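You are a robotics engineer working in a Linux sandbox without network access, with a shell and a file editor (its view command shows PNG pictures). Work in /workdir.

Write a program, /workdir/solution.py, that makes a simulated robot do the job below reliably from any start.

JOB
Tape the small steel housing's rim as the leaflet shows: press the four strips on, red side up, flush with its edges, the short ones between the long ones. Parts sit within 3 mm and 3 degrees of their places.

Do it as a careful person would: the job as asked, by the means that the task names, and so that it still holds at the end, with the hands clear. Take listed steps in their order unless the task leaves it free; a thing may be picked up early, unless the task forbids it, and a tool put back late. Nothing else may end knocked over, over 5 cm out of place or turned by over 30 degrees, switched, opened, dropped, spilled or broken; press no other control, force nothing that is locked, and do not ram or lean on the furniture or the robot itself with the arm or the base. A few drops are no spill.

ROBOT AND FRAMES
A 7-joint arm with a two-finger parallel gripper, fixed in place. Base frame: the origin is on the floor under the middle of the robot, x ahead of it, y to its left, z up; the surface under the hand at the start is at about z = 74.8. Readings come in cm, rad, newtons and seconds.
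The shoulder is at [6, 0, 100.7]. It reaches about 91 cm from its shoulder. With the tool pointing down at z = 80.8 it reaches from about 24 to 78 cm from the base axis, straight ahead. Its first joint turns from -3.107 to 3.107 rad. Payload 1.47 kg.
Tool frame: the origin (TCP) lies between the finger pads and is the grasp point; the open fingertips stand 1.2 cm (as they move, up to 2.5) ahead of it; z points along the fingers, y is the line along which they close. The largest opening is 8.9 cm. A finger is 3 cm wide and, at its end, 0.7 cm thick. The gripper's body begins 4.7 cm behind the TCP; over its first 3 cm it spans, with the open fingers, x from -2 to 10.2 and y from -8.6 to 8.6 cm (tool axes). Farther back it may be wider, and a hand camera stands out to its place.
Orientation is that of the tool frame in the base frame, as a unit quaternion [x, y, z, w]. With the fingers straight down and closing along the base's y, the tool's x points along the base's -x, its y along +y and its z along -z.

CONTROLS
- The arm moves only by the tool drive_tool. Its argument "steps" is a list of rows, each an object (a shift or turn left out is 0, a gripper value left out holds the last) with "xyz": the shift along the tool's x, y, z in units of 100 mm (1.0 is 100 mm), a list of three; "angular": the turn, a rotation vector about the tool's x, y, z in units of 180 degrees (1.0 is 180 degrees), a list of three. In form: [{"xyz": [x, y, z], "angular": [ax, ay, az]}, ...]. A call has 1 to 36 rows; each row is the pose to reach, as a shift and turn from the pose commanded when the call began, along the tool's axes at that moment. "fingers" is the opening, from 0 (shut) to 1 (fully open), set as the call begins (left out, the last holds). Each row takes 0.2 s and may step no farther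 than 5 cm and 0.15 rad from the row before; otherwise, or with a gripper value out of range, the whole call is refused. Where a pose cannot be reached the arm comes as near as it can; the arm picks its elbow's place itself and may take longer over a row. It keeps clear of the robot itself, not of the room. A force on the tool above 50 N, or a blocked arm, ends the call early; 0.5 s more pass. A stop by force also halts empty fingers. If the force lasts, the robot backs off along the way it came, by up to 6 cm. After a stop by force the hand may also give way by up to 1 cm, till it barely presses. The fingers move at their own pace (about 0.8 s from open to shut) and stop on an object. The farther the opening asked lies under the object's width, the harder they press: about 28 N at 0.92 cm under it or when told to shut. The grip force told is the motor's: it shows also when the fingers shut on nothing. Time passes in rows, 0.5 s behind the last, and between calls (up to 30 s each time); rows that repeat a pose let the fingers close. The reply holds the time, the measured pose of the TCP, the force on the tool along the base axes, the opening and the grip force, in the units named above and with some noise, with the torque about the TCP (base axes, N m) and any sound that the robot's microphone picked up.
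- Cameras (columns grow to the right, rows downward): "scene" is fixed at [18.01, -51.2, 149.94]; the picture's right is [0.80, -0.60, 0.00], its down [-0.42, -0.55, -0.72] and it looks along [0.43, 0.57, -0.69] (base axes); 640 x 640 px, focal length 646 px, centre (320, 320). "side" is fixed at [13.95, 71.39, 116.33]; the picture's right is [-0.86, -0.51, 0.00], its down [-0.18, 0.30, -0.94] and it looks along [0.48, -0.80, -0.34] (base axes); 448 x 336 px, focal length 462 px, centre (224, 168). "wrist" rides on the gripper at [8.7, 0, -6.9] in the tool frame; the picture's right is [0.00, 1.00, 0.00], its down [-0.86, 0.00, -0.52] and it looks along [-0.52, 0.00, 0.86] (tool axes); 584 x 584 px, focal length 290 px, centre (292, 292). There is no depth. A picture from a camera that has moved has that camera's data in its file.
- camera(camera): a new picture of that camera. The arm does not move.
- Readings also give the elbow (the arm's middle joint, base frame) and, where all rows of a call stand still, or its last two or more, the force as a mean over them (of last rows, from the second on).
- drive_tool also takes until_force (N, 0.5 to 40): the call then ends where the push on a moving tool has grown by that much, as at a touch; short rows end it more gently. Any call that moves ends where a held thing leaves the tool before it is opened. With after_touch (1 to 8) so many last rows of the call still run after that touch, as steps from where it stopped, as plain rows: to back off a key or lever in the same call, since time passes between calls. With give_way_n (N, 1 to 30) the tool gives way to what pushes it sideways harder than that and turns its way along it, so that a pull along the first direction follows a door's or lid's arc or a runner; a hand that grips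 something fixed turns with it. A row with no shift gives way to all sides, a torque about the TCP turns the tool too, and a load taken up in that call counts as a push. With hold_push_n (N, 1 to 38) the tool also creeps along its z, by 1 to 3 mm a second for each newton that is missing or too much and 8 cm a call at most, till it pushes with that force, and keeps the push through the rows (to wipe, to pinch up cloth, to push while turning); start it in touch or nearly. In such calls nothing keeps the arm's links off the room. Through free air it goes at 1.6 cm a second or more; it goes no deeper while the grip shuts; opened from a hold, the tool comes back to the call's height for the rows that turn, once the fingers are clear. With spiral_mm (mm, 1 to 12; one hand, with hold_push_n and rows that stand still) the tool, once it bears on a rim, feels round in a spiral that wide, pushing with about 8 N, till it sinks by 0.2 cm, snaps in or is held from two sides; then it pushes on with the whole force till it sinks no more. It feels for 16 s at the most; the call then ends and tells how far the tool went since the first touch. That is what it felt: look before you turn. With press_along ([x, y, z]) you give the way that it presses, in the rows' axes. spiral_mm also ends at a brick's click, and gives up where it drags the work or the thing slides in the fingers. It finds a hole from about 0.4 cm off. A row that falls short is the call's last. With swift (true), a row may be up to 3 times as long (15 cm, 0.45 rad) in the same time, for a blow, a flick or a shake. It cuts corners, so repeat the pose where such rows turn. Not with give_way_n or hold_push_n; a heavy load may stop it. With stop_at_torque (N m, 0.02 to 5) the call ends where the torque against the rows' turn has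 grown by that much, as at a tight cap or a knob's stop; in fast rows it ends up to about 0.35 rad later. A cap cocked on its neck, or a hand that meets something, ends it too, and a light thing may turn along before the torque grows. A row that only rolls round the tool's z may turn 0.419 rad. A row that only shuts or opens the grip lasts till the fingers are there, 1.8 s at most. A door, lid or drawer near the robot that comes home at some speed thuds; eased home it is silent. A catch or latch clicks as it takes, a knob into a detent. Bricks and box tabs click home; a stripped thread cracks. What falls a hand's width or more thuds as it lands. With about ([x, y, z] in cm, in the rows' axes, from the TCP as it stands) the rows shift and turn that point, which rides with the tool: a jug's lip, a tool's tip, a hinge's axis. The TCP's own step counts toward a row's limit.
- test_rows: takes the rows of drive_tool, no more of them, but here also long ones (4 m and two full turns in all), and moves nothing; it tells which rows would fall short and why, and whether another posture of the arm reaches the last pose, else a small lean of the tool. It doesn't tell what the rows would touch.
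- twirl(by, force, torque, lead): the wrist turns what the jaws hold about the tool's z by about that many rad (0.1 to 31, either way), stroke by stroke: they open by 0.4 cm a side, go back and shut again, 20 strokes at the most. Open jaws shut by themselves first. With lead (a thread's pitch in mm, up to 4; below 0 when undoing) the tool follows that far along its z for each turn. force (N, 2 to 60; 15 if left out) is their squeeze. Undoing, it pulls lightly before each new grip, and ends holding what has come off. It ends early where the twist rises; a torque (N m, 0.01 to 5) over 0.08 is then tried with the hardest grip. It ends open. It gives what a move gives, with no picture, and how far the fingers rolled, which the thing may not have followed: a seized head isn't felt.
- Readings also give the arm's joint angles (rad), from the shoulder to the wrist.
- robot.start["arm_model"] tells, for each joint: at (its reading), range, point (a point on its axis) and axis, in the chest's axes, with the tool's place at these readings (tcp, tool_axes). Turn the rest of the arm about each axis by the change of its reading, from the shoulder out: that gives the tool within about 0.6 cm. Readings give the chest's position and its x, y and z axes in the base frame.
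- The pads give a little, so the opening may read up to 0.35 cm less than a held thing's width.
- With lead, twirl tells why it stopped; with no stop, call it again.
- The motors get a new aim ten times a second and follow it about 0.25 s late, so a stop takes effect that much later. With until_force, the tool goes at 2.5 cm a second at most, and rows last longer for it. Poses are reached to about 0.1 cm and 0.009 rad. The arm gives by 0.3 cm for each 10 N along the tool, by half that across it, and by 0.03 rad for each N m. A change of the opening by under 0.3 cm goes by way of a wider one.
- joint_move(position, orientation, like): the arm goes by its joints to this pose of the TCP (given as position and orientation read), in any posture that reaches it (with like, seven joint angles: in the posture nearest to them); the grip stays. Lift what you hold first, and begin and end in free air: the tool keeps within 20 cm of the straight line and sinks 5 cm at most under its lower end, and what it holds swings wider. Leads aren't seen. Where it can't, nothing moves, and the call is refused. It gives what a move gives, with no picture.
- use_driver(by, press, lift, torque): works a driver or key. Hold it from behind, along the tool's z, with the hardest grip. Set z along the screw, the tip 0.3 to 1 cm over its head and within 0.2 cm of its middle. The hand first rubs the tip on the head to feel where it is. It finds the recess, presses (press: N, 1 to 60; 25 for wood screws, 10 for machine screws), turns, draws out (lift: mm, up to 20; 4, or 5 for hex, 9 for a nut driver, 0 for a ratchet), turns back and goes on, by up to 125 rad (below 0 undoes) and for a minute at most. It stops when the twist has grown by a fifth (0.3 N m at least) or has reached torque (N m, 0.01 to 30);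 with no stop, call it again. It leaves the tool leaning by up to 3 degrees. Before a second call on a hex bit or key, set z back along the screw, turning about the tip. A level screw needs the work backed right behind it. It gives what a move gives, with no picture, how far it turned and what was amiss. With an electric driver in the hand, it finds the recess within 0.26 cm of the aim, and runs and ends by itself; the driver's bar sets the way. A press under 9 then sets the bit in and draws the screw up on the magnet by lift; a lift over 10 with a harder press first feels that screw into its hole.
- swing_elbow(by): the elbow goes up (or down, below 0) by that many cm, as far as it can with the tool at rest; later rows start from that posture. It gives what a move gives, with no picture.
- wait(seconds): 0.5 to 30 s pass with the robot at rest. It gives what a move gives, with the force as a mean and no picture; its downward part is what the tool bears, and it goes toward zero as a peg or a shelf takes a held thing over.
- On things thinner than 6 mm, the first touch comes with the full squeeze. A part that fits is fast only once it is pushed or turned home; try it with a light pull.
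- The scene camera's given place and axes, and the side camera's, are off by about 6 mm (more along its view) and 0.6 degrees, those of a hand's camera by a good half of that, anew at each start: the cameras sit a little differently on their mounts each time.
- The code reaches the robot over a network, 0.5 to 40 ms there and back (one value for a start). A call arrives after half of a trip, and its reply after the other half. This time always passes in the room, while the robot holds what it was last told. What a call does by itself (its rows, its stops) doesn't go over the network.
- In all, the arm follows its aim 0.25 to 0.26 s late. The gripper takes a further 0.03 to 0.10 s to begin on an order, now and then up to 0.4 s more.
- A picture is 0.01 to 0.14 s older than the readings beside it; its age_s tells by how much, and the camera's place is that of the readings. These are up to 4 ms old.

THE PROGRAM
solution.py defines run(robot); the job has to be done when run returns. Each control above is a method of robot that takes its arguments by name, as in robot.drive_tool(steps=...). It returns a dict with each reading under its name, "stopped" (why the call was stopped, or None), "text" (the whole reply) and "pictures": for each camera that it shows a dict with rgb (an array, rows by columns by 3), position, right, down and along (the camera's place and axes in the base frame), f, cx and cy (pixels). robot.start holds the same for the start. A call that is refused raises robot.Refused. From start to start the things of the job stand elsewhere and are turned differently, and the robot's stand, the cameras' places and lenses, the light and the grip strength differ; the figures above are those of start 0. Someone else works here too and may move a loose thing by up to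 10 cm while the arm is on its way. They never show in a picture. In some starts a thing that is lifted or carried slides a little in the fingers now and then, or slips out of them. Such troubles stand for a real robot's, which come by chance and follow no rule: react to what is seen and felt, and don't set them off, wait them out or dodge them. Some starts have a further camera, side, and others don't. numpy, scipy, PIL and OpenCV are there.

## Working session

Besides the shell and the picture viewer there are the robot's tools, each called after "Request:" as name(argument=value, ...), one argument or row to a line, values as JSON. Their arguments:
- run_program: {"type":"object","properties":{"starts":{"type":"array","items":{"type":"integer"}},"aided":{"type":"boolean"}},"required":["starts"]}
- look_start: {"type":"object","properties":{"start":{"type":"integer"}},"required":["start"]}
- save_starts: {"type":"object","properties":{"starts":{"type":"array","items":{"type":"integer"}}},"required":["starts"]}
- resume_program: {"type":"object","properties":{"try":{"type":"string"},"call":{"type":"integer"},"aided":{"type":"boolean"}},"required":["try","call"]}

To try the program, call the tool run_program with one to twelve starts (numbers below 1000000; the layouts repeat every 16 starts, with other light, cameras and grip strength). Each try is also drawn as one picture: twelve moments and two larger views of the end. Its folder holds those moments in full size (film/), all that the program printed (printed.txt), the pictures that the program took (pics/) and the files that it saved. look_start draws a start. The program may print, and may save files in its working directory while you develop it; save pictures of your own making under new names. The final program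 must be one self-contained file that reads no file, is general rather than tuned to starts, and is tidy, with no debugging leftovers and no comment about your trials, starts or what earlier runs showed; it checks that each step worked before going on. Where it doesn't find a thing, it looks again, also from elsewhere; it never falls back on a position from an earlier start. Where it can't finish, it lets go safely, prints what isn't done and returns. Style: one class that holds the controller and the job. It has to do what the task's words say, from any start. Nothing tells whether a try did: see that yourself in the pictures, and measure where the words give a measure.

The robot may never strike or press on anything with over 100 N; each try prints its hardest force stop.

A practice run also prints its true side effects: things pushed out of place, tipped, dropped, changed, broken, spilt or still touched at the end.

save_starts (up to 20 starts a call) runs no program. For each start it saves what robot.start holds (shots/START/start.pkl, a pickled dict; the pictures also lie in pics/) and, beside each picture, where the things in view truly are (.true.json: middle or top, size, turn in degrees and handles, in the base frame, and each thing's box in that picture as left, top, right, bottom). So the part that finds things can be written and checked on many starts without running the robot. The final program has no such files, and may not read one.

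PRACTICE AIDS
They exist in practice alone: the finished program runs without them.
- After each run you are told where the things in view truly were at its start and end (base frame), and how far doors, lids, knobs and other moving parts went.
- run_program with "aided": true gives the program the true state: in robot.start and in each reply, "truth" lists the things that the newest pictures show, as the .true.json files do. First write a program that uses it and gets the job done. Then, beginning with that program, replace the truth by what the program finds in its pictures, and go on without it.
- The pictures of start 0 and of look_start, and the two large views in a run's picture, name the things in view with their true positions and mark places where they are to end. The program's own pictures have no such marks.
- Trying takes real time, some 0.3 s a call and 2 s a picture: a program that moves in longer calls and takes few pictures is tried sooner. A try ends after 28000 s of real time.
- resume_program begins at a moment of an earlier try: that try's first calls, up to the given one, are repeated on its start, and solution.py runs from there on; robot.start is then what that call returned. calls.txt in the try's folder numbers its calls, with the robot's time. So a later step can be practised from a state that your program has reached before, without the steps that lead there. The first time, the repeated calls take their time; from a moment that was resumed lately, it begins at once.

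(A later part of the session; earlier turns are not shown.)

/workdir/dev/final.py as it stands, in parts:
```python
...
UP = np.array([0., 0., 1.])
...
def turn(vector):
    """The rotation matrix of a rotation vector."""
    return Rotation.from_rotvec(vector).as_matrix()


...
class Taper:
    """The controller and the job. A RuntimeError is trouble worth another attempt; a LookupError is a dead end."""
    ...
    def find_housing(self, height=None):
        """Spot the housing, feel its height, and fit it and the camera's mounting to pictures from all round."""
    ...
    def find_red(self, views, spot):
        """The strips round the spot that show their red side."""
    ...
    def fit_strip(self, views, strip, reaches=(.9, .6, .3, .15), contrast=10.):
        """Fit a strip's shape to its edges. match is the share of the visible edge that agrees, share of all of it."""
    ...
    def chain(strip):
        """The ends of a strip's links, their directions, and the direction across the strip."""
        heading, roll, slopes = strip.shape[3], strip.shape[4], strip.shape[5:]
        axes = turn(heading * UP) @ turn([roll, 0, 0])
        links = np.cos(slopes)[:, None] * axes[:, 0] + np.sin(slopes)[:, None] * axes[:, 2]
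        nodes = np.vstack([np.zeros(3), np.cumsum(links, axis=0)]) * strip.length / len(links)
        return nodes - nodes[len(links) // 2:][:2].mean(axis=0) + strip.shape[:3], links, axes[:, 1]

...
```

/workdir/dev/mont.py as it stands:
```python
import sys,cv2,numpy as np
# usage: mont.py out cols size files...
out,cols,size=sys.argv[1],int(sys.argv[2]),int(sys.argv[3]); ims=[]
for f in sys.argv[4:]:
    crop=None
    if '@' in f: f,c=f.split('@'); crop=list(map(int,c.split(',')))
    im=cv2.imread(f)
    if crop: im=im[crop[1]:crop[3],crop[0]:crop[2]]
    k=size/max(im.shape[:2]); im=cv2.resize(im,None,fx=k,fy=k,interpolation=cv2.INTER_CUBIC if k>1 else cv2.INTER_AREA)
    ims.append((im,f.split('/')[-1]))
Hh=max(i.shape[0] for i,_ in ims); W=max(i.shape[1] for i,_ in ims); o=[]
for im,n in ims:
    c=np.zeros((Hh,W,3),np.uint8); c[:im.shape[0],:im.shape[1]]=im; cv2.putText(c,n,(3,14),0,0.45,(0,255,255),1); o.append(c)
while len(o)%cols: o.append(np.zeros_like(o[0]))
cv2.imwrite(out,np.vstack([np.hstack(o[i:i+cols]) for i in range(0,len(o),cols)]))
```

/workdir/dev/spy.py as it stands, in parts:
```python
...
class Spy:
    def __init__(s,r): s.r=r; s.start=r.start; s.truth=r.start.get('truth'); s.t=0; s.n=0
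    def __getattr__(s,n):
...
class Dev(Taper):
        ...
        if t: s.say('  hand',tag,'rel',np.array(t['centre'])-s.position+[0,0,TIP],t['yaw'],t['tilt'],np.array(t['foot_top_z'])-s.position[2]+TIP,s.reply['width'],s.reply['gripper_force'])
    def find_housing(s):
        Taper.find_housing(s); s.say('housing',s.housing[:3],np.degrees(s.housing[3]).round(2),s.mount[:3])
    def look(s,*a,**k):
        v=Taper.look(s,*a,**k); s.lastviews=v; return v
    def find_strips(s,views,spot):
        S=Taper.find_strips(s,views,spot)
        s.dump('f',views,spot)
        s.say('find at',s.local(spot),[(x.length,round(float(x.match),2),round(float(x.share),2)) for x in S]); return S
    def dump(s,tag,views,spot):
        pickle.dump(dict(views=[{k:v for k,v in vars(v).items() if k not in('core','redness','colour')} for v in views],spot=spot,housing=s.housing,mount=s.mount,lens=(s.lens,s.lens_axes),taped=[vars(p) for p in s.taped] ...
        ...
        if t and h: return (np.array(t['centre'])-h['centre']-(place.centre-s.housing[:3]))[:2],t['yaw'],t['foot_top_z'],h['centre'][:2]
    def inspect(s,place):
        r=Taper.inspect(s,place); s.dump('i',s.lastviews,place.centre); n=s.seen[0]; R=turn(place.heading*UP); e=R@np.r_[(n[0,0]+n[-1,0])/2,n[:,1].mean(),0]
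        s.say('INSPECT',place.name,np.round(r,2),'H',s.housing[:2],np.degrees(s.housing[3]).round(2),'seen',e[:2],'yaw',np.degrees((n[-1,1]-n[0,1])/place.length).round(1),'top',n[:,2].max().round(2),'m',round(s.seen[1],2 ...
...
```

View /tmp/m.png

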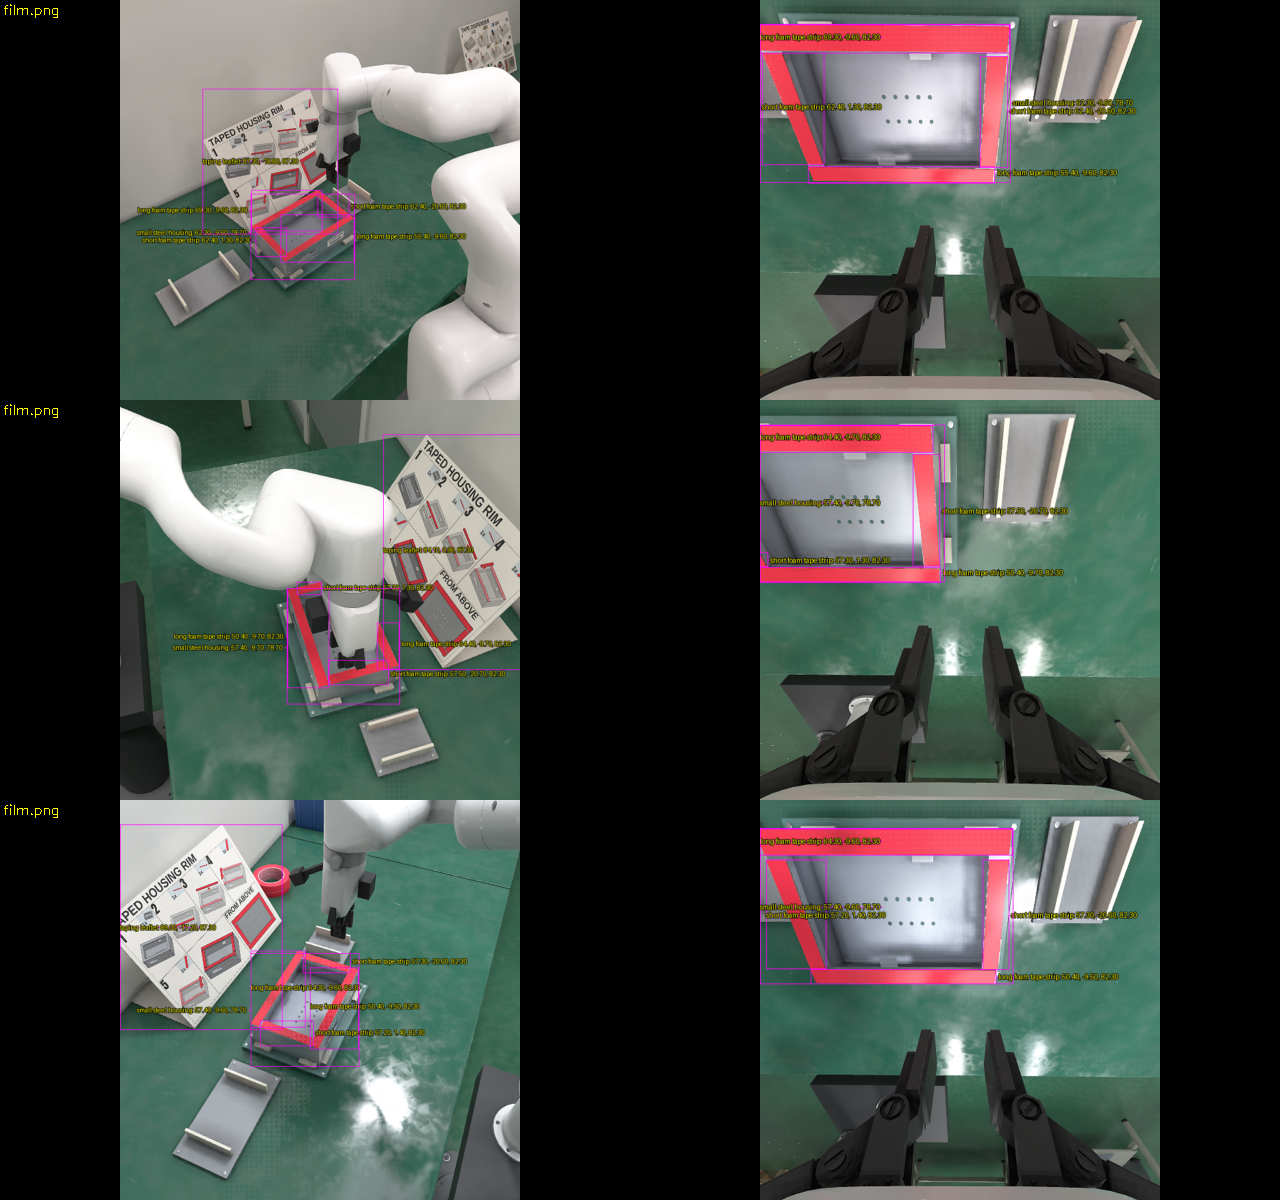

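Request:
run_program(
  starts=[104,105,106,107,108,109,110,111,112,113,114,115],
)

```text
start 104: the program ran to its end; ended at 1204 s after 594 calls; force stops 0; side effects: none; picture: runs/068_start104/film.png
truly, at the start (base frame, cm): long foam tape strip middle [58.9, 30.1, 77.7], turned -90.0 degrees; long foam tape strip middle [64.9, 28.5, 77.7], turned -90.0 degrees; short foam tape strip middle [58.8, -22.5, 78.1], turned -91.0 degrees; short foam tape strip middle [64.8, -22.9, 78.1], turned -88.0 degrees; small steel housing middle [57.3, 0.3, 78.7], turned -90.0 degrees
truly, at the end (base frame, cm): long foam tape strip middle [64.4, 0.5, 82.3], turned -90.0 degrees; long foam tape strip middle [64.9, 28.5, 77.7], turned -90.0 degrees; short foam tape strip middle [57.3, 11.4, 82.3], turned -180.0 degrees; short foam tape strip middle [57.5, -10.7, 82.3], turned 0.0 degrees; small steel housing middle [57.4, 0.3, 78.7], turned -90.0 degrees; taping leaflet middle [87.4, -4.7, 87.3], turned -91.0 degrees
near long strip: the strip slipped out of the fingers; trying again
near long strip: the strip slipped out of the fingers; trying again
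near long strip: the strip slipped out of the fingers; trying again
near long strip: the strip slipped out of the fingers; trying again
near long strip: the strip slipped out of the fingers; trying again
near long strip: the strip slipped out of the fingers; trying again
near long strip: the strip slipped out of the fingers; trying again
near long strip: too many attempts failed
not done: near long strip

start 105: the program ran to its end; ended at 473 s after 332 calls; force stops 0; side effects: none; picture: runs/068_start105/film.png
truly, at the start (base frame, cm): long foam tape strip middle [63.9, 15.1, 77.7], turned -90.0 degrees; long foam tape strip middle [69.9, 13.5, 77.7], turned -90.0 degrees; short foam tape strip middle [63.8, -37.5, 78.1], turned -91.0 degrees; short foam tape strip middle [69.8, -37.9, 78.1], turned -89.0 degrees
truly, at the end (base frame, cm): long foam tape strip middle [55.5, -14.6, 82.3], turned -90.0 degrees; long foam tape strip middle [69.4, -14.8, 82.3], turned -90.0 degrees; short foam tape strip middle [62.4, -3.6, 82.3], turned 180.0 degrees; short foam tape strip middle [62.3, -25.6, 82.3], turned 0.0 degrees; small steel housing middle [62.4, -14.6, 78.7], turned -90.0 degrees; taping leaflet middle [88.2, -12.0, 87.3], turned -101.0 degrees
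far long strip: the strip slipped out of the fingers; trying again
right short strip: the strip slipped out of the fingers; trying again
all four strips are on

start 106: the program ran to its end; ended at 396 s after 293 calls; force stops 0; side effects: none; picture: runs/068_start106/film.png
truly, at the start (base frame, cm): long foam tape strip middle [63.9, 30.1, 77.7], turned -90.0 degrees; long foam tape strip middle [69.9, 28.5, 77.7], turned -90.0 degrees; short foam tape strip middle [63.8, -22.5, 78.1], turned -91.0 degrees; short foam tape strip middle [69.8, -22.9, 78.1], turned -88.0 degrees; small steel housing middle [62.3, 0.3, 78.7], turned -90.0 degrees
truly, at the end (base frame, cm): long foam tape strip middle [55.3, 0.4, 82.3], turned -90.0 degrees; long foam tape strip middle [69.4, 0.4, 82.3], turned -90.0 degrees; short foam tape strip middle [62.4, 11.4, 82.3], turned 180.0 degrees; short foam tape strip middle [62.3, -10.6, 82.3], turned 1.0 degrees; small steel housing middle [62.4, 0.4, 78.7], turned -90.0 degrees; taping leaflet middle [89.2, 2.5, 87.3], turned -103.0 degrees
all four strips are on

start 107: the program ran to its end; ended at 399 s after 286 calls; force stops 0; side effects: none; picture: runs/068_start107/film.png
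truly, at the start (base frame, cm): long foam tape strip middle [58.9, 30.1, 77.7], turned -90.0 degrees; long foam tape strip middle [64.9, 28.5, 77.7], turned -90.0 degrees; short foam tape strip middle [58.8, -22.5, 78.1], turned -91.0 degrees; short foam tape strip middle [64.8, -22.9, 78.1], turned -88.0 degrees; small steel housing middle [57.3, 0.3, 78.7], turned -90.0 degrees
truly, at the end (base frame, cm): long foam tape strip middle [50.3, 0.3, 82.3], turned -90.0 degrees; long foam tape strip middle [64.3, 0.3, 82.3], turned -89.0 degrees; short foam tape strip middle [57.2, 11.4, 82.3], turned -179.0 degrees; short foam tape strip middle [57.4, -10.7, 82.3], turned 1.0 degrees; small steel housing middle [57.3, 0.4, 78.7], turned -90.0 degrees; taping leaflet middle [84.3, -0.8, 87.3], turned -97.0 degrees
all four strips are on

start 108: the program ran to its end; ended at 410 s after 296 calls; force stops 0; side effects: none; picture: runs/068_start108/film.png
truly, at the start (base frame, cm): long foam tape strip middle [58.9, 20.1, 77.7], turned -90.0 degrees; long foam tape strip middle [64.9, 18.5, 77.7], turned -90.0 degrees; short foam tape strip middle [58.8, -32.5, 78.1], turned -91.0 degrees; short foam tape strip middle [64.8, -32.9, 78.1], turned -89.0 degrees; small steel housing middle [57.3, -9.7, 78.7], turned -90.0 degrees
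truly, at the end (base frame, cm): long foam tape strip middle [50.4, -9.7, 82.3], turned -90.0 degrees; long foam tape strip middle [64.5, -9.6, 82.3], turned -90.0 degrees; short foam tape strip middle [57.4, 1.3, 82.3], turned 180.0 degrees; short foam tape strip middle [57.4, -20.7, 82.3], turned 0.0 degrees; small steel housing middle [57.4, -9.7, 78.7], turned -90.0 degrees; taping leaflet middle [87.0, -19.2, 87.3], turned -90.0 degrees
all four strips are on

start 109: the program ran to its end; ended at 410 s after 295 calls; force stops 0; side effects: none; picture: runs/068_start109/film.png
truly, at the start (base frame, cm): long foam tape strip middle [58.9, 30.1, 77.7], turned -90.0 degrees; long foam tape strip middle [64.9, 28.5, 77.7], turned -90.0 degrees; short foam tape strip middle [58.8, -22.5, 78.1], turned -91.0 degrees; short foam tape strip middle [64.8, -22.9, 78.1], turned -88.0 degrees; small steel housing middle [57.3, 0.3, 78.7], turned -90.0 degrees
truly, at the end (base frame, cm): long foam tape strip middle [50.4, 0.4, 82.3], turned -90.0 degrees; long foam tape strip middle [64.3, 0.4, 82.3], turned -90.0 degrees; short foam tape strip middle [57.3, 11.4, 82.3], turned -180.0 degrees; short foam tape strip middle [57.4, -10.6, 82.3], turned 0.0 degrees; small steel housing middle [57.4, 0.4, 78.7], turned -90.0 degrees; taping leaflet middle [85.5, 7.8, 87.3], turned -99.0 degrees
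all four strips are on

start 110: the program ran to its end; ended at 413 s after 306 calls; force stops 0; side effects: none; picture: runs/068_start110/film.png
truly, at the start (base frame, cm): long foam tape strip middle [63.9, 30.1, 77.7], turned -90.0 degrees; long foam tape strip middle [69.9, 28.5, 77.7], turned -90.0 degrees; short foam tape strip middle [63.8, -22.5, 78.1], turned -91.0 degrees; short foam tape strip middle [69.8, -22.9, 78.1], turned -88.0 degrees; small steel housing middle [62.3, 0.3, 78.7], turned -90.0 degrees
truly, at the end (base frame, cm): long foam tape strip middle [55.3, 0.4, 82.3], turned -90.0 degrees; long foam tape strip middle [69.3, 0.2, 82.3], turned -90.0 degrees; short foam tape strip middle [62.4, 11.4, 82.3], turned 180.0 degrees; short foam tape strip middle [62.3, -10.7, 82.3], turned 0.0 degrees; small steel housing middle [62.3, 0.3, 78.7], turned -90.0 degrees; taping leaflet middle [84.8, -6.9, 87.3], turned -89.0 degrees
all four strips are on

start 111: the program ran to its end; ended at 397 s after 291 calls; force stops 0; side effects: none; picture: runs/068_start111/film.png
truly, at the start (base frame, cm): long foam tape strip middle [58.9, 30.1, 77.7], turned -90.0 degrees; long foam tape strip middle [64.9, 28.5, 77.7], turned -90.0 degrees; short foam tape strip middle [58.8, -22.5, 78.1], turned -91.0 degrees; short foam tape strip middle [64.8, -22.9, 78.1], turned -89.0 degrees
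truly, at the end (base frame, cm): long foam tape strip middle [50.3, 0.3, 82.3], turned -90.0 degrees; long foam tape strip middle [64.4, 0.2, 82.3], turned -90.0 degrees; short foam tape strip middle [57.2, 11.5, 82.3], turned 180.0 degrees; short foam tape strip middle [57.4, -10.6, 82.3], turned 1.0 degrees; small steel housing middle [57.3, 0.3, 78.7], turned -90.0 degrees; taping leaflet middle [89.6, -9.4, 87.3], turned -91.0 degrees
all four strips are on

start 112: the program ran to its end; ended at 417 s after 303 calls; force stops 0; side effects: none; picture: runs/068_start112/film.png
truly, at the start (base frame, cm): long foam tape strip middle [58.9, 25.1, 77.7], turned -90.0 degrees; long foam tape strip middle [64.9, 23.5, 77.7], turned -90.0 degrees; short foam tape strip middle [58.8, -27.5, 78.1], turned -91.0 degrees; short foam tape strip middle [64.8, -27.9, 78.1], turned -88.0 degrees; small steel housing middle [57.3, -4.7, 78.7], turned -90.0 degrees
truly, at the end (base frame, cm): long foam tape strip middle [50.4, -4.7, 82.3], turned -90.0 degrees; long foam tape strip middle [64.4, -4.7, 82.3], turned -90.0 degrees; short foam tape strip middle [57.2, 6.3, 82.3], turned 180.0 degrees; short foam tape strip middle [57.3, -15.7, 82.3], turned 0.0 degrees; small steel housing middle [57.4, -4.7, 78.7], turned -90.0 degrees; taping leaflet middle [88.0, -10.5, 87.3], turned -93.0 degrees
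all four strips are on

start 113: the program ran to its end; ended at 1434 s after 697 calls; force stops 0; side effects: none; picture: runs/068_start113/film.png
truly, at the start (base frame, cm): long foam tape strip middle [63.9, 20.1, 77.7], turned -90.0 degrees; long foam tape strip middle [69.9, 18.5, 77.7], turned -90.0 degrees; short foam tape strip middle [63.8, -32.5, 78.1], turned -91.0 degrees; short foam tape strip middle [69.8, -32.9, 78.1], turned -89.0 degrees; small steel housing middle [62.3, -9.7, 78.7], turned -90.0 degrees
truly, at the end (base frame, cm): long foam tape strip middle [61.8, -29.1, 77.6], turned 150.0 degrees; long foam tape strip middle [65.8, -28.8, 80.5], turned -34.0 degrees; short foam tape strip middle [66.9, -33.1, 78.1], turned -133.0 degrees; short foam tape strip middle [71.1, -32.8, 78.1], turned -91.0 degrees; small steel housing middle [62.3, -9.7, 78.7], turned -90.0 degrees
near long strip: the strip slipped out of the fingers; trying again
near long strip: the strip slipped out of the fingers; trying again
near long strip: the strip slipped out of the fingers; trying again
near long strip: the strip slipped out of the fingers; trying again
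near long strip: the strip slipped out of the fingers; trying again
near long strip: it is not flush with the rim; laying it again
near long strip: the strip slipped out of the fingers; trying again
near long strip: it is not flush with the rim; laying it again
near long strip: it is nowhere to be seen
far long strip: it is nowhere to be seen
left short strip: the fingers did not catch the strip; trying again
left short strip: it lies where the fingers cannot get at it
right short strip: it stands on edge where the fingers cannot get at it
not done: near long strip, far long strip, left short strip, right short strip

start 114: the program ran to its end; ended at 417 s after 298 calls; force stops 0; side effects: none; picture: runs/068_start114/film.png
truly, at the start (base frame, cm): long foam tape strip middle [63.9, 20.1, 77.7], turned -90.0 degrees; long foam tape strip middle [69.9, 18.5, 77.7], turned -90.0 degrees; short foam tape strip middle [63.8, -32.5, 78.1], turned -91.0 degrees; short foam tape strip middle [69.8, -32.9, 78.1], turned -88.0 degrees
truly, at the end (base frame, cm): long foam tape strip middle [55.4, -9.8, 82.3], turned -90.0 degrees; long foam tape strip middle [69.3, -9.7, 82.3], turned -90.0 degrees; short foam tape strip middle [62.4, 1.4, 82.3], turned 180.0 degrees; short foam tape strip middle [62.4, -20.6, 82.3], turned 0.0 degrees; small steel housing middle [62.4, -9.6, 78.7], turned -90.0 degrees; taping leaflet middle [89.7, -11.1, 87.3], turned -87.0 degrees
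all four strips are on

start 115: the program ran to its end; ended at 520 s after 347 calls; force stops 1, the hardest at 50 N; side effects: none; picture: runs/068_start115/film.png
truly, at the start (base frame, cm): long foam tape strip middle [63.9, 20.1, 77.7], turned -90.0 degrees; long foam tape strip middle [69.9, 18.5, 77.7], turned -90.0 degrees; short foam tape strip middle [63.8, -32.5, 78.1], turned -91.0 degrees; short foam tape strip middle [69.8, -32.9, 78.1], turned -88.0 degrees; small steel housing middle [62.3, -9.7, 78.7], turned -90.0 degrees
truly, at the end (base frame, cm): long foam tape strip middle [55.4, -9.9, 82.3], turned -90.0 degrees; long foam tape strip middle [69.5, -9.7, 82.3], turned -90.0 degrees; short foam tape strip middle [62.4, 1.3, 82.3], turned -180.0 degrees; short foam tape strip middle [62.4, -20.7, 82.3], turned 0.0 degrees; small steel housing middle [62.4, -9.8, 78.7], turned -90.0 degrees; taping leaflet middle [87.4, 0.1, 87.3], turned -86.0 degrees
near long strip: the strip slipped out of the fingers; trying again
all four strips are on
```

View /workdir/runs/068_start104/film.png

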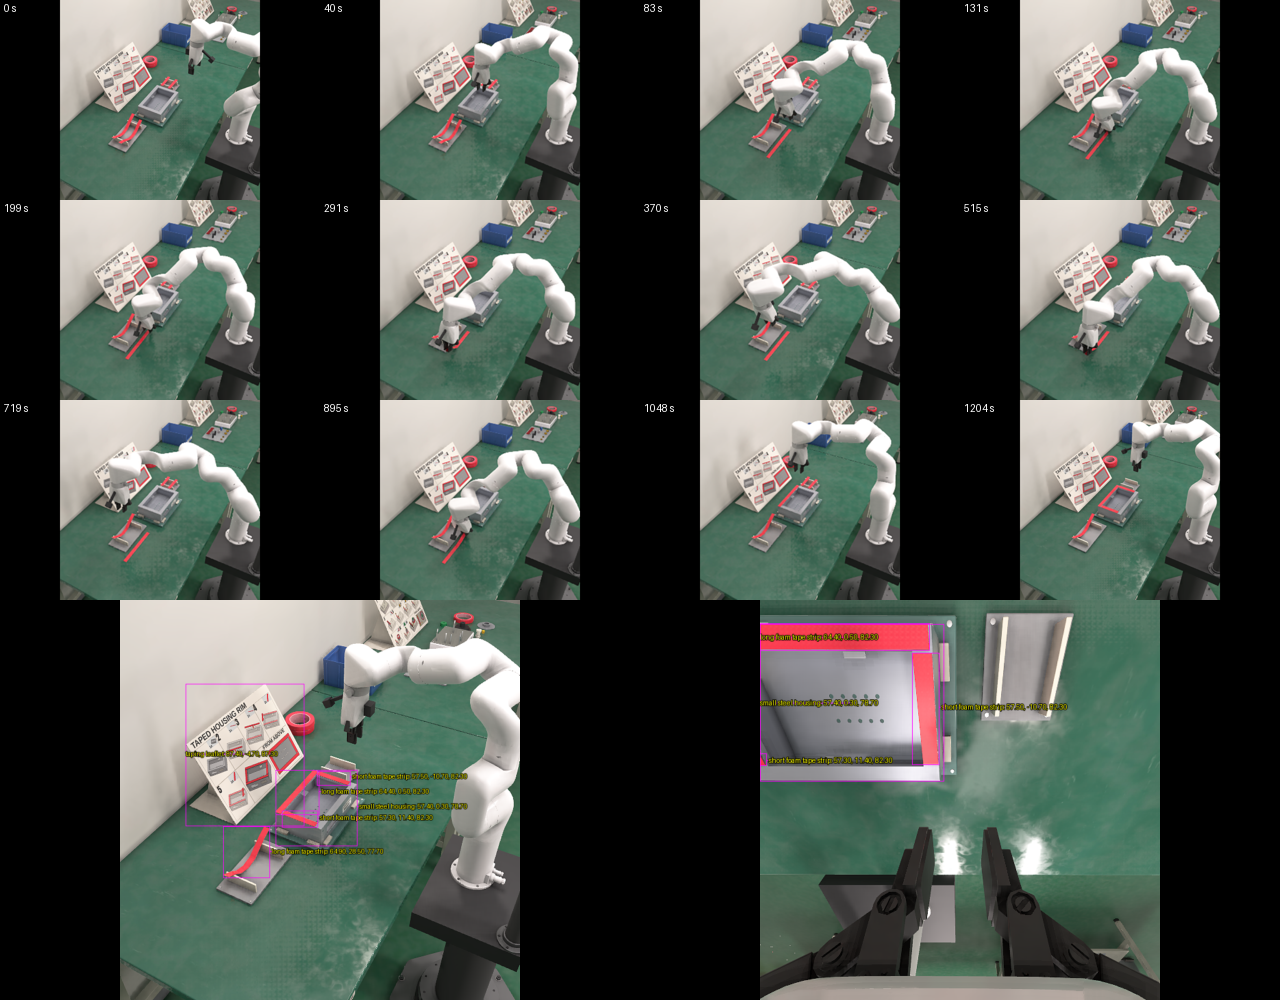

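View /workdir/runs/068_start113/film.png

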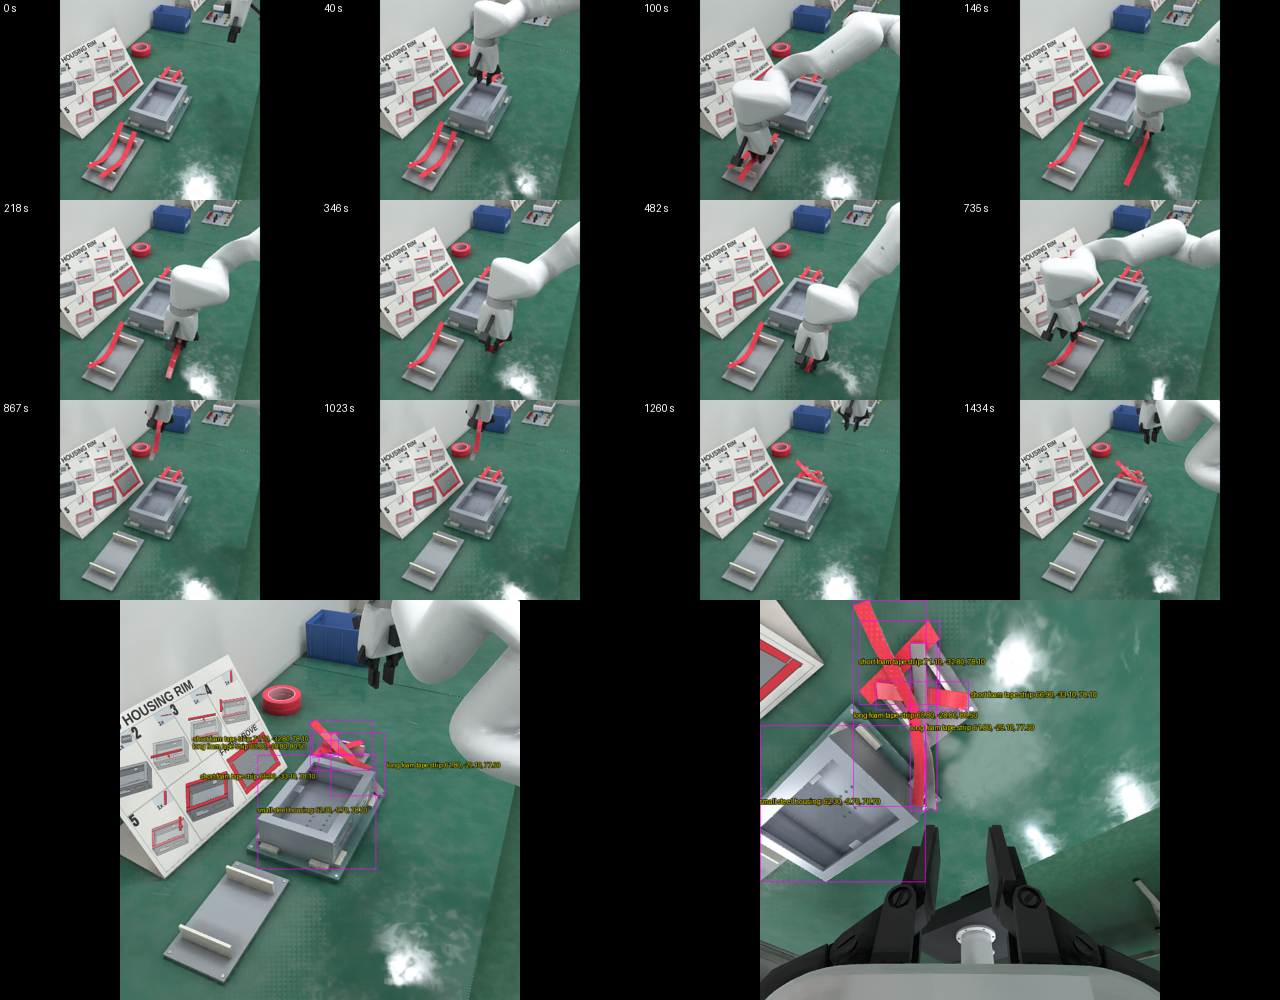

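View /workdir/runs/068_start115/film.png

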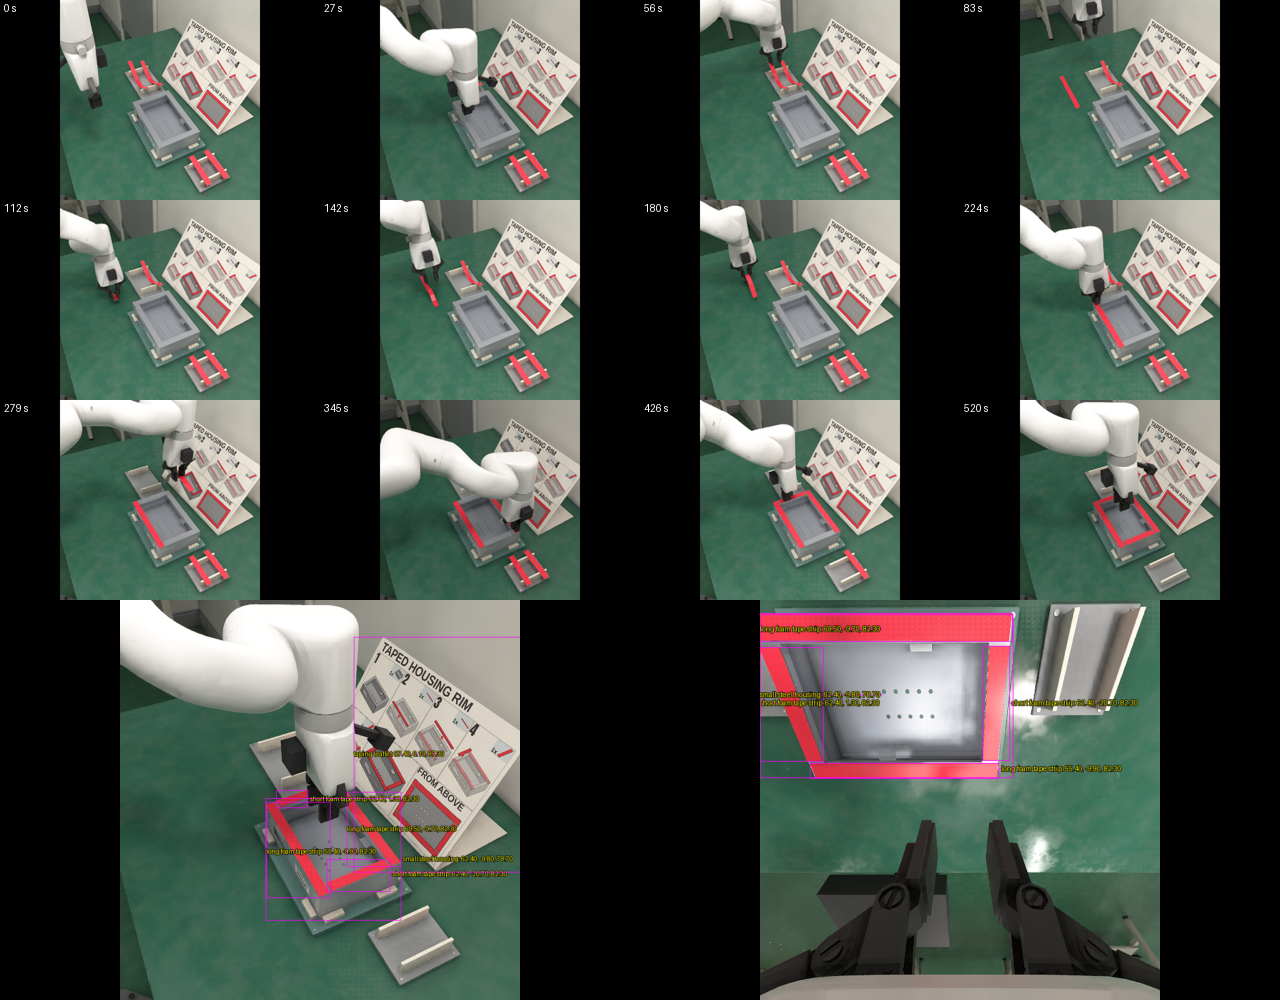

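```bash
cd /workdir; cat runs/068_start113/pics/050_wrist.json 2>/dev/null | head -30; ls runs/068_start113/pics | grep png | tr '\n' ' '
```

```text
000_scene.png 000_side.png 000_wrist.png 005_wrist.png 008_wrist.png 010_wrist.png 012_wrist.png 015_wrist.png 017_wrist.png 029_wrist.png 031_wrist.png 033_wrist.png 036_wrist.png 038_wrist.png 040_wrist.png 056_wrist.png 058_wrist.png 060_wrist.png 084_wrist.png 086_wrist.png 089_wrist.png 114_wrist.png 116_wrist.png 119_wrist.png 138_wrist.png 140_wrist.png 142_wrist.png 167_wrist.png 169_wrist.png 171_wrist.png 195_wrist.png 197_wrist.png 199_wrist.png 216_wrist.png 218_wrist.png 220_wrist.png 244_wrist.png 246_wrist.png 248_wrist.png 272_wrist.png 275_wrist.png 277_wrist.png 294_wrist.png 296_wrist.png 298_wrist.png 347_wrist.png 349_wrist.png 351_wrist.png 353_wrist.png 355_wrist.png 357_wrist.png 359_wrist.png 361_wrist.png 364_wrist.png 366_wrist.png 368_wrist.png 370_wrist.png 372_wrist.png 374_wrist.png 376_wrist.png 378_wrist.png 380_wrist.png 393_wrist.png 395_wrist.png 397_wrist.png 421_wrist.png 423_wrist.png 425_wrist.png 427_wrist.png 429_wrist.png 432_wrist.png 434_wrist.png 436_wrist.png 438_wrist.png 440_wrist.png 442_wrist.png 444_wrist.png 446_wrist.png 448_wrist.png 450_wrist.png 452_wrist.png 454_wrist.png 456_wrist.png 458_wrist.png 460_wrist.png 463_wrist.png 465_wrist.png 467_wrist.png 469_wrist.png 471_wrist.png 473_wrist.png 475_wrist.png 477_wrist.png 479_wrist.png 481_wrist.png 483_wrist.png 485_wrist.png 488_wrist.png 490_wrist.png 492_wrist.png 494_wrist.png 496_wrist.png 498_wrist.png 500_wrist.png 502_wrist.png 504_wrist.png 506_wrist.png 508_wrist.png 510_wrist.png 512_wrist.png 515_wrist.png 517_wrist.png 519_wrist.png 521_wrist.png 523_wrist.png 525_wrist.png 527_wrist.png 529_wrist.png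 534_wrist.png 536_wrist.png 538_wrist.png 541_wrist.png 543_wrist.png 545_wrist.png 547_wrist.png 549_wrist.png 551_wrist.png 553_wrist.png 555_wrist.png 557_wrist.png 559_wrist.png 561_wrist.png 563_wrist.png 565_wrist.png 568_wrist.png 570_wrist.png 572_wrist.png 574_wrist.png 576_wrist.png 578_wrist.png 580_wrist.png 582_wrist.png 584_wrist.png 586_wrist.png 588_wrist.png 590_wrist.png 592_wrist.png 594_wrist.png 596_wrist.png 599_wrist.png 601_wrist.png 603_wrist.png 605_wrist.png 607_wrist.png 609_wrist.png 611_wrist.png 613_wrist.png 618_wrist.png 620_wrist.png 622_wrist.png 665_wrist.png 667_wrist.png 669_wrist.png 672_wrist.png 674_wrist.png 676_wrist.png 678_wrist.png 680_wrist.png 682_wrist.png 684_wrist.png 686_wrist.png 688_wrist.png 693_wrist.png 695_wrist.png 697_wrist.png 699_wrist.png 701_wrist.png 703_wrist.png 706_wrist.png 708_wrist.png 710_wrist.png 712_wrist.png 714_wrist.png 716_wrist.png 718_wrist.png 720_wrist.png 722_wrist.png 724_wrist.png 726_wrist.png 728_wrist.png 730_wrist.png 732_wrist.png 734_wrist.png 736_wrist.png 738_wrist.png 740_wrist.png 743_wrist.png 745_wrist.png 747_wrist.png 749_wrist.png 751_wrist.png 753_wrist.png 
```

```bash
cd /workdir/runs/068_start113/pics; python ../../../dev/mont.py /tmp/m.png 5 310 058_wrist.png 086_wrist.png 116_wrist.png 140_wrist.png 169_wrist.png 197_wrist.png 218_wrist.png 246_wrist.png 275_wrist.png 296_wrist.png 347_wrist.png 349_wrist.png 353_wrist.png 361_wrist.png 376_wrist.png 395_wrist.png 421_wrist.png 423_wrist.png 427_wrist.png 440_wrist.png; cat /workdir/dev/rep.py; sed -n 250,320p ../calls.txt | tr '\n' ';'
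```

```text
import sys,re
t=open(sys.argv[1]+'/replies.txt').read().split('--- ')[1:]
for b in t:
    n=int(b.split()[0])
    if int(sys.argv[2])<=n<=int(sys.argv[3]):
        g=lambda k:(re.search(r'^'+k+r': (.*)$',b,re.M) or [0,''])[1]
        st=[l for l in b.split('\n')[1:] if l and not re.match(r'(time_s|position|orientation|force|moment|width|gripper_force|joint|elbow|chest|stops so|taken)',l)]
        print(n,b.split()[1][:6],g('time_s'),g('position'),'F',g('force'),'w',g('width'),g('gripper_force'),' '.join(st)[:110])
250 578.3 s drive_tool;251 578.3 s camera;252 580.1 s drive_tool;253 580.1 s camera;254 581.8 s drive_tool;255 581.8 s camera;256 585.6 s drive_tool;257 587.1 s drive_tool;258 590.2 s drive_tool;259 591.6 s drive_tool;260 592.7 s drive_tool;261 594.5 s drive_tool;262 595.6 s drive_tool;263 596.6 s drive_tool;264 598.1 s drive_tool;265 600.9 s drive_tool;266 602.0 s drive_tool;267 603.1 s drive_tool;268 605.0 s drive_tool;269 606.1 s drive_tool;270 607.0 s drive_tool;271 608.5 s drive_tool;272 611.3 s drive_tool;273 612.5 s drive_tool;274 613.6 s drive_tool;275 615.5 s drive_tool;276 616.6 s drive_tool;277 617.5 s drive_tool;278 619.0 s drive_tool;279 619.9 s drive_tool;280 624.0 s drive_tool;281 625.4 s drive_tool;282 627.1 s drive_tool;283 634.8 s drive_tool;284 642.5 s drive_tool;285 645.5 s drive_tool;286 647.2 s drive_tool;287 650.1 s drive_tool;288 652.8 s drive_tool;289 659.5 s drive_tool;290 660.5 s drive_tool;291 661.4 s drive_tool;292 662.3 s drive_tool;293 663.2 s drive_tool;294 664.1 s drive_tool;295 665.0 s drive_tool;296 666.7 s drive_tool;297 668.2 s drive_tool;298 669.3 s drive_tool;299 670.3 s drive_tool;300 672.4 s drive_tool;301 672.4 s camera;302 674.1 s drive_tool;303 674.1 s camera;304 675.6 s drive_tool;305 675.6 s camera;306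 677.1 s drive_tool;307 677.1 s camera;308 678.6 s drive_tool;309 678.6 s camera;310 688.6 s drive_tool;311 688.6 s camera;312 690.1 s drive_tool;313 690.2 s camera;314 691.9 s drive_tool;315 691.9 s camera;316 697.8 s drive_tool;317 697.8 s camera;318 699.3 s drive_tool;319 699.3 s camera;320 700.9 s drive_tool;
```

View /tmp/m.png

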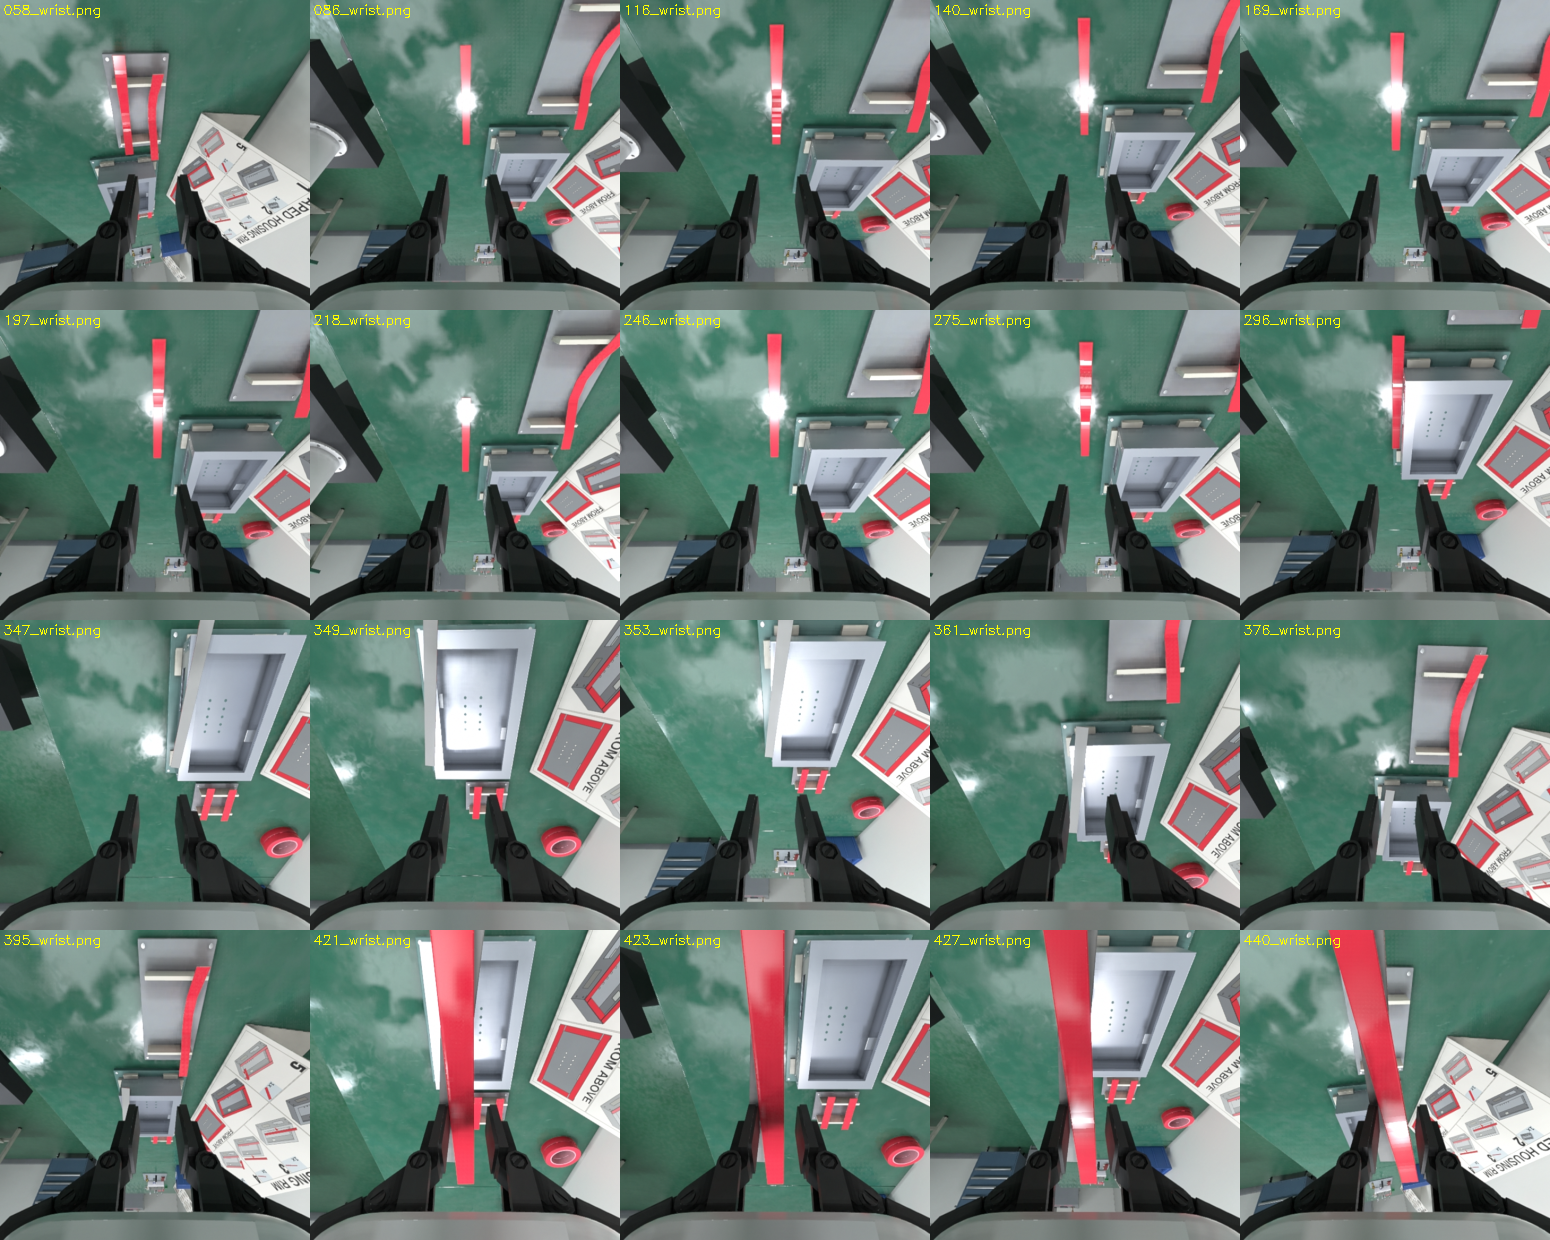

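```bash
cd /workdir; cp dev/final.py dev/final_v1.py; python - <<'E'
s=open('dev/spy.py').read()
s=s.replace("def find_strips(s,views,spot):\n        S=Taper.find_strips(s,views,spot)","def find_red(s,views,spot):\n        S=Taper.find_red(s,views,spot)")
s=s.replace("def find_housing(s):\n        Taper.find_housing(s);","def find_housing(s,*a):\n        Taper.find_housing(s,*a);")
s=s.replace("""    def inspect(s,place):
        r=Taper.inspect(s,place); s.dump('i',s.lastviews,place.centre); n=s.seen[0];""","""    def fit_strip(s,*a,**k):
        s.fit=Taper.fit_strip(s,*a,**k); return s.fit
    def inspect(s,place):
        r=Taper.inspect(s,place); s.dump('i',s.lastviews,place.centre); s.seen=((s.chain(s.fit)[0]-place.centre)@turn(place.heading*UP),s.fit.match); n=s.seen[0];""")
s=s.replace("s.r=r; s.start=r.start;","s.r=r; s.Refused=r.Refused; s.start=r.start;")
open('dev/spy.py','w').write(s)
E
for r in runs/0[56]*; do [ -f $r/log.txt ] && grep -c "peel" $r/log.txt | sed "s|^|$r |"; done | awk '$2>0' | tr '\n' ';'; cat dev/x5.py dev/x6.py dev/x1.py
```

```text
runs/054_start7 1;runs/056_start7 1;runs/057_start7 1;runs/063_start10 16;runs/063_start13 2;runs/063_start3 29;runs/063_start6 4;runs/064_start12 1;runs/064_start2 1;runs/064_start6 2;runs/064_start8 1;
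def run(robot):
    h=Dev(Spy(robot)); h.fingers(OPEN); h.find_housing(); h.mark_out()
    rng=np.random.default_rng(int(abs(h.mount[0])*1e5))
    for L,u in ((LONG,-22),(SHORT,14)):
        try:
            h.pick(h.find_strip(L)); h.rise(9)
            hd=h.heading(h.axes); h.travel(h.world([u,-19,12]),upright(hd))
            roll=rng.uniform(1.3,1.5)
            A=min((upright(hd)@turn([s*roll,0,0]) for s in (-1,1)),key=lambda A:A[0,2])
            h.travel(h.world([u,-19,6]),A); h.travel(h.world([u,-19,2.5]),A)
            h.carrying=False; h.fingers(4.)
            h.follow([(h.position-A[:,2]*k*4.5,A) for k in (1,1,1)])
            h.travel(h.position+12*UP); h.travel(h.position,upright(hd)); h.fingers(OPEN)
            h.carrying=True; h.let_go()
        except RuntimeError as e:
            h.say('setup',e); h.let_go()
    for place in h.places:
        try: h.tape(place)
        except LookupError as trouble:
            print(f'not done: the {place.name}, because {trouble}'); h.let_go()
    h.look(h.housing[:3],0,26,[0.])
    for p in h.taped: h.say('END',p.name,h.rel(p))

def run(robot):
    h=Dev(Spy(robot)); h.fingers(OPEN); h.find_housing(); h.mark_out()
    rng=np.random.default_rng(int(abs(h.mount[0])*1e5))
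    for L,u in ((LONG,-32),(SHORT,30),(LONG,-6),(SHORT,14)):
        try:
            h.pick(h.find_strip(L)); h.hints[L].pop(); h.rise(12)
            hd=h.heading(h.axes); A=upright(hd)@turn([rng.uniform(-.7,.7),0,0])
            h.travel(h.world([u,-13,15]),A)
            h.carrying=False
            h.follow([(h.world([u,-13-k*rng.uniform(.8,1.2),15]),A) for k in range(1,7)],fingers=.4)
            h.travel(h.position,upright(hd)); h.fingers(OPEN)
            h.robot.camera(camera='scene')
            edge=[t for t in h.robot.truth if 'strip' in t['name'] and 60<t['tilt']<120]
            h.say('tilts',[t['tilt'] for t in h.robot.truth if 'strip' in t['name']])
            if edge:
                t=edge[0]; L=LONG if 'long' in t['name'] else SHORT
                h.say('nip EDGE',t['name'],h.local(np.array(t['centre'])),t['yaw'])
                h.hints[L].append((np.array(t['centre'])+rng.uniform(-4,4,3)*[1,1,0],hd,34.))
                for _ in range(2):
                    s=h.find_strip(L); 
                    if s.face[2]<.4: h.pick(s); break
                    h.hints[L][-1]=(np.array(t['centre']),np.radians(t['yaw']),20.)
                return
        except RuntimeError as e:
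            h.say('setup',e); h.let_go()

def run(robot):
    h=resumed(robot,FILE); h.fingers(OPEN)
    h.spot=np.array([39.,31.,75.])
    for k in range(3):
        V=h.look(h.spot,h.facing(h.heading(h.axes)),34.)
        for v in V: h.mark_red(v)
        S=h.find_fallen(V,h.spot,LONG)
        if not S: return
        s=S[0]; h.say(s.shape,s.face)
        h.hints[LONG].append(h.station(s,LONG))
        h.pick(s); h.spot=h.hints[LONG][-1][0]
```

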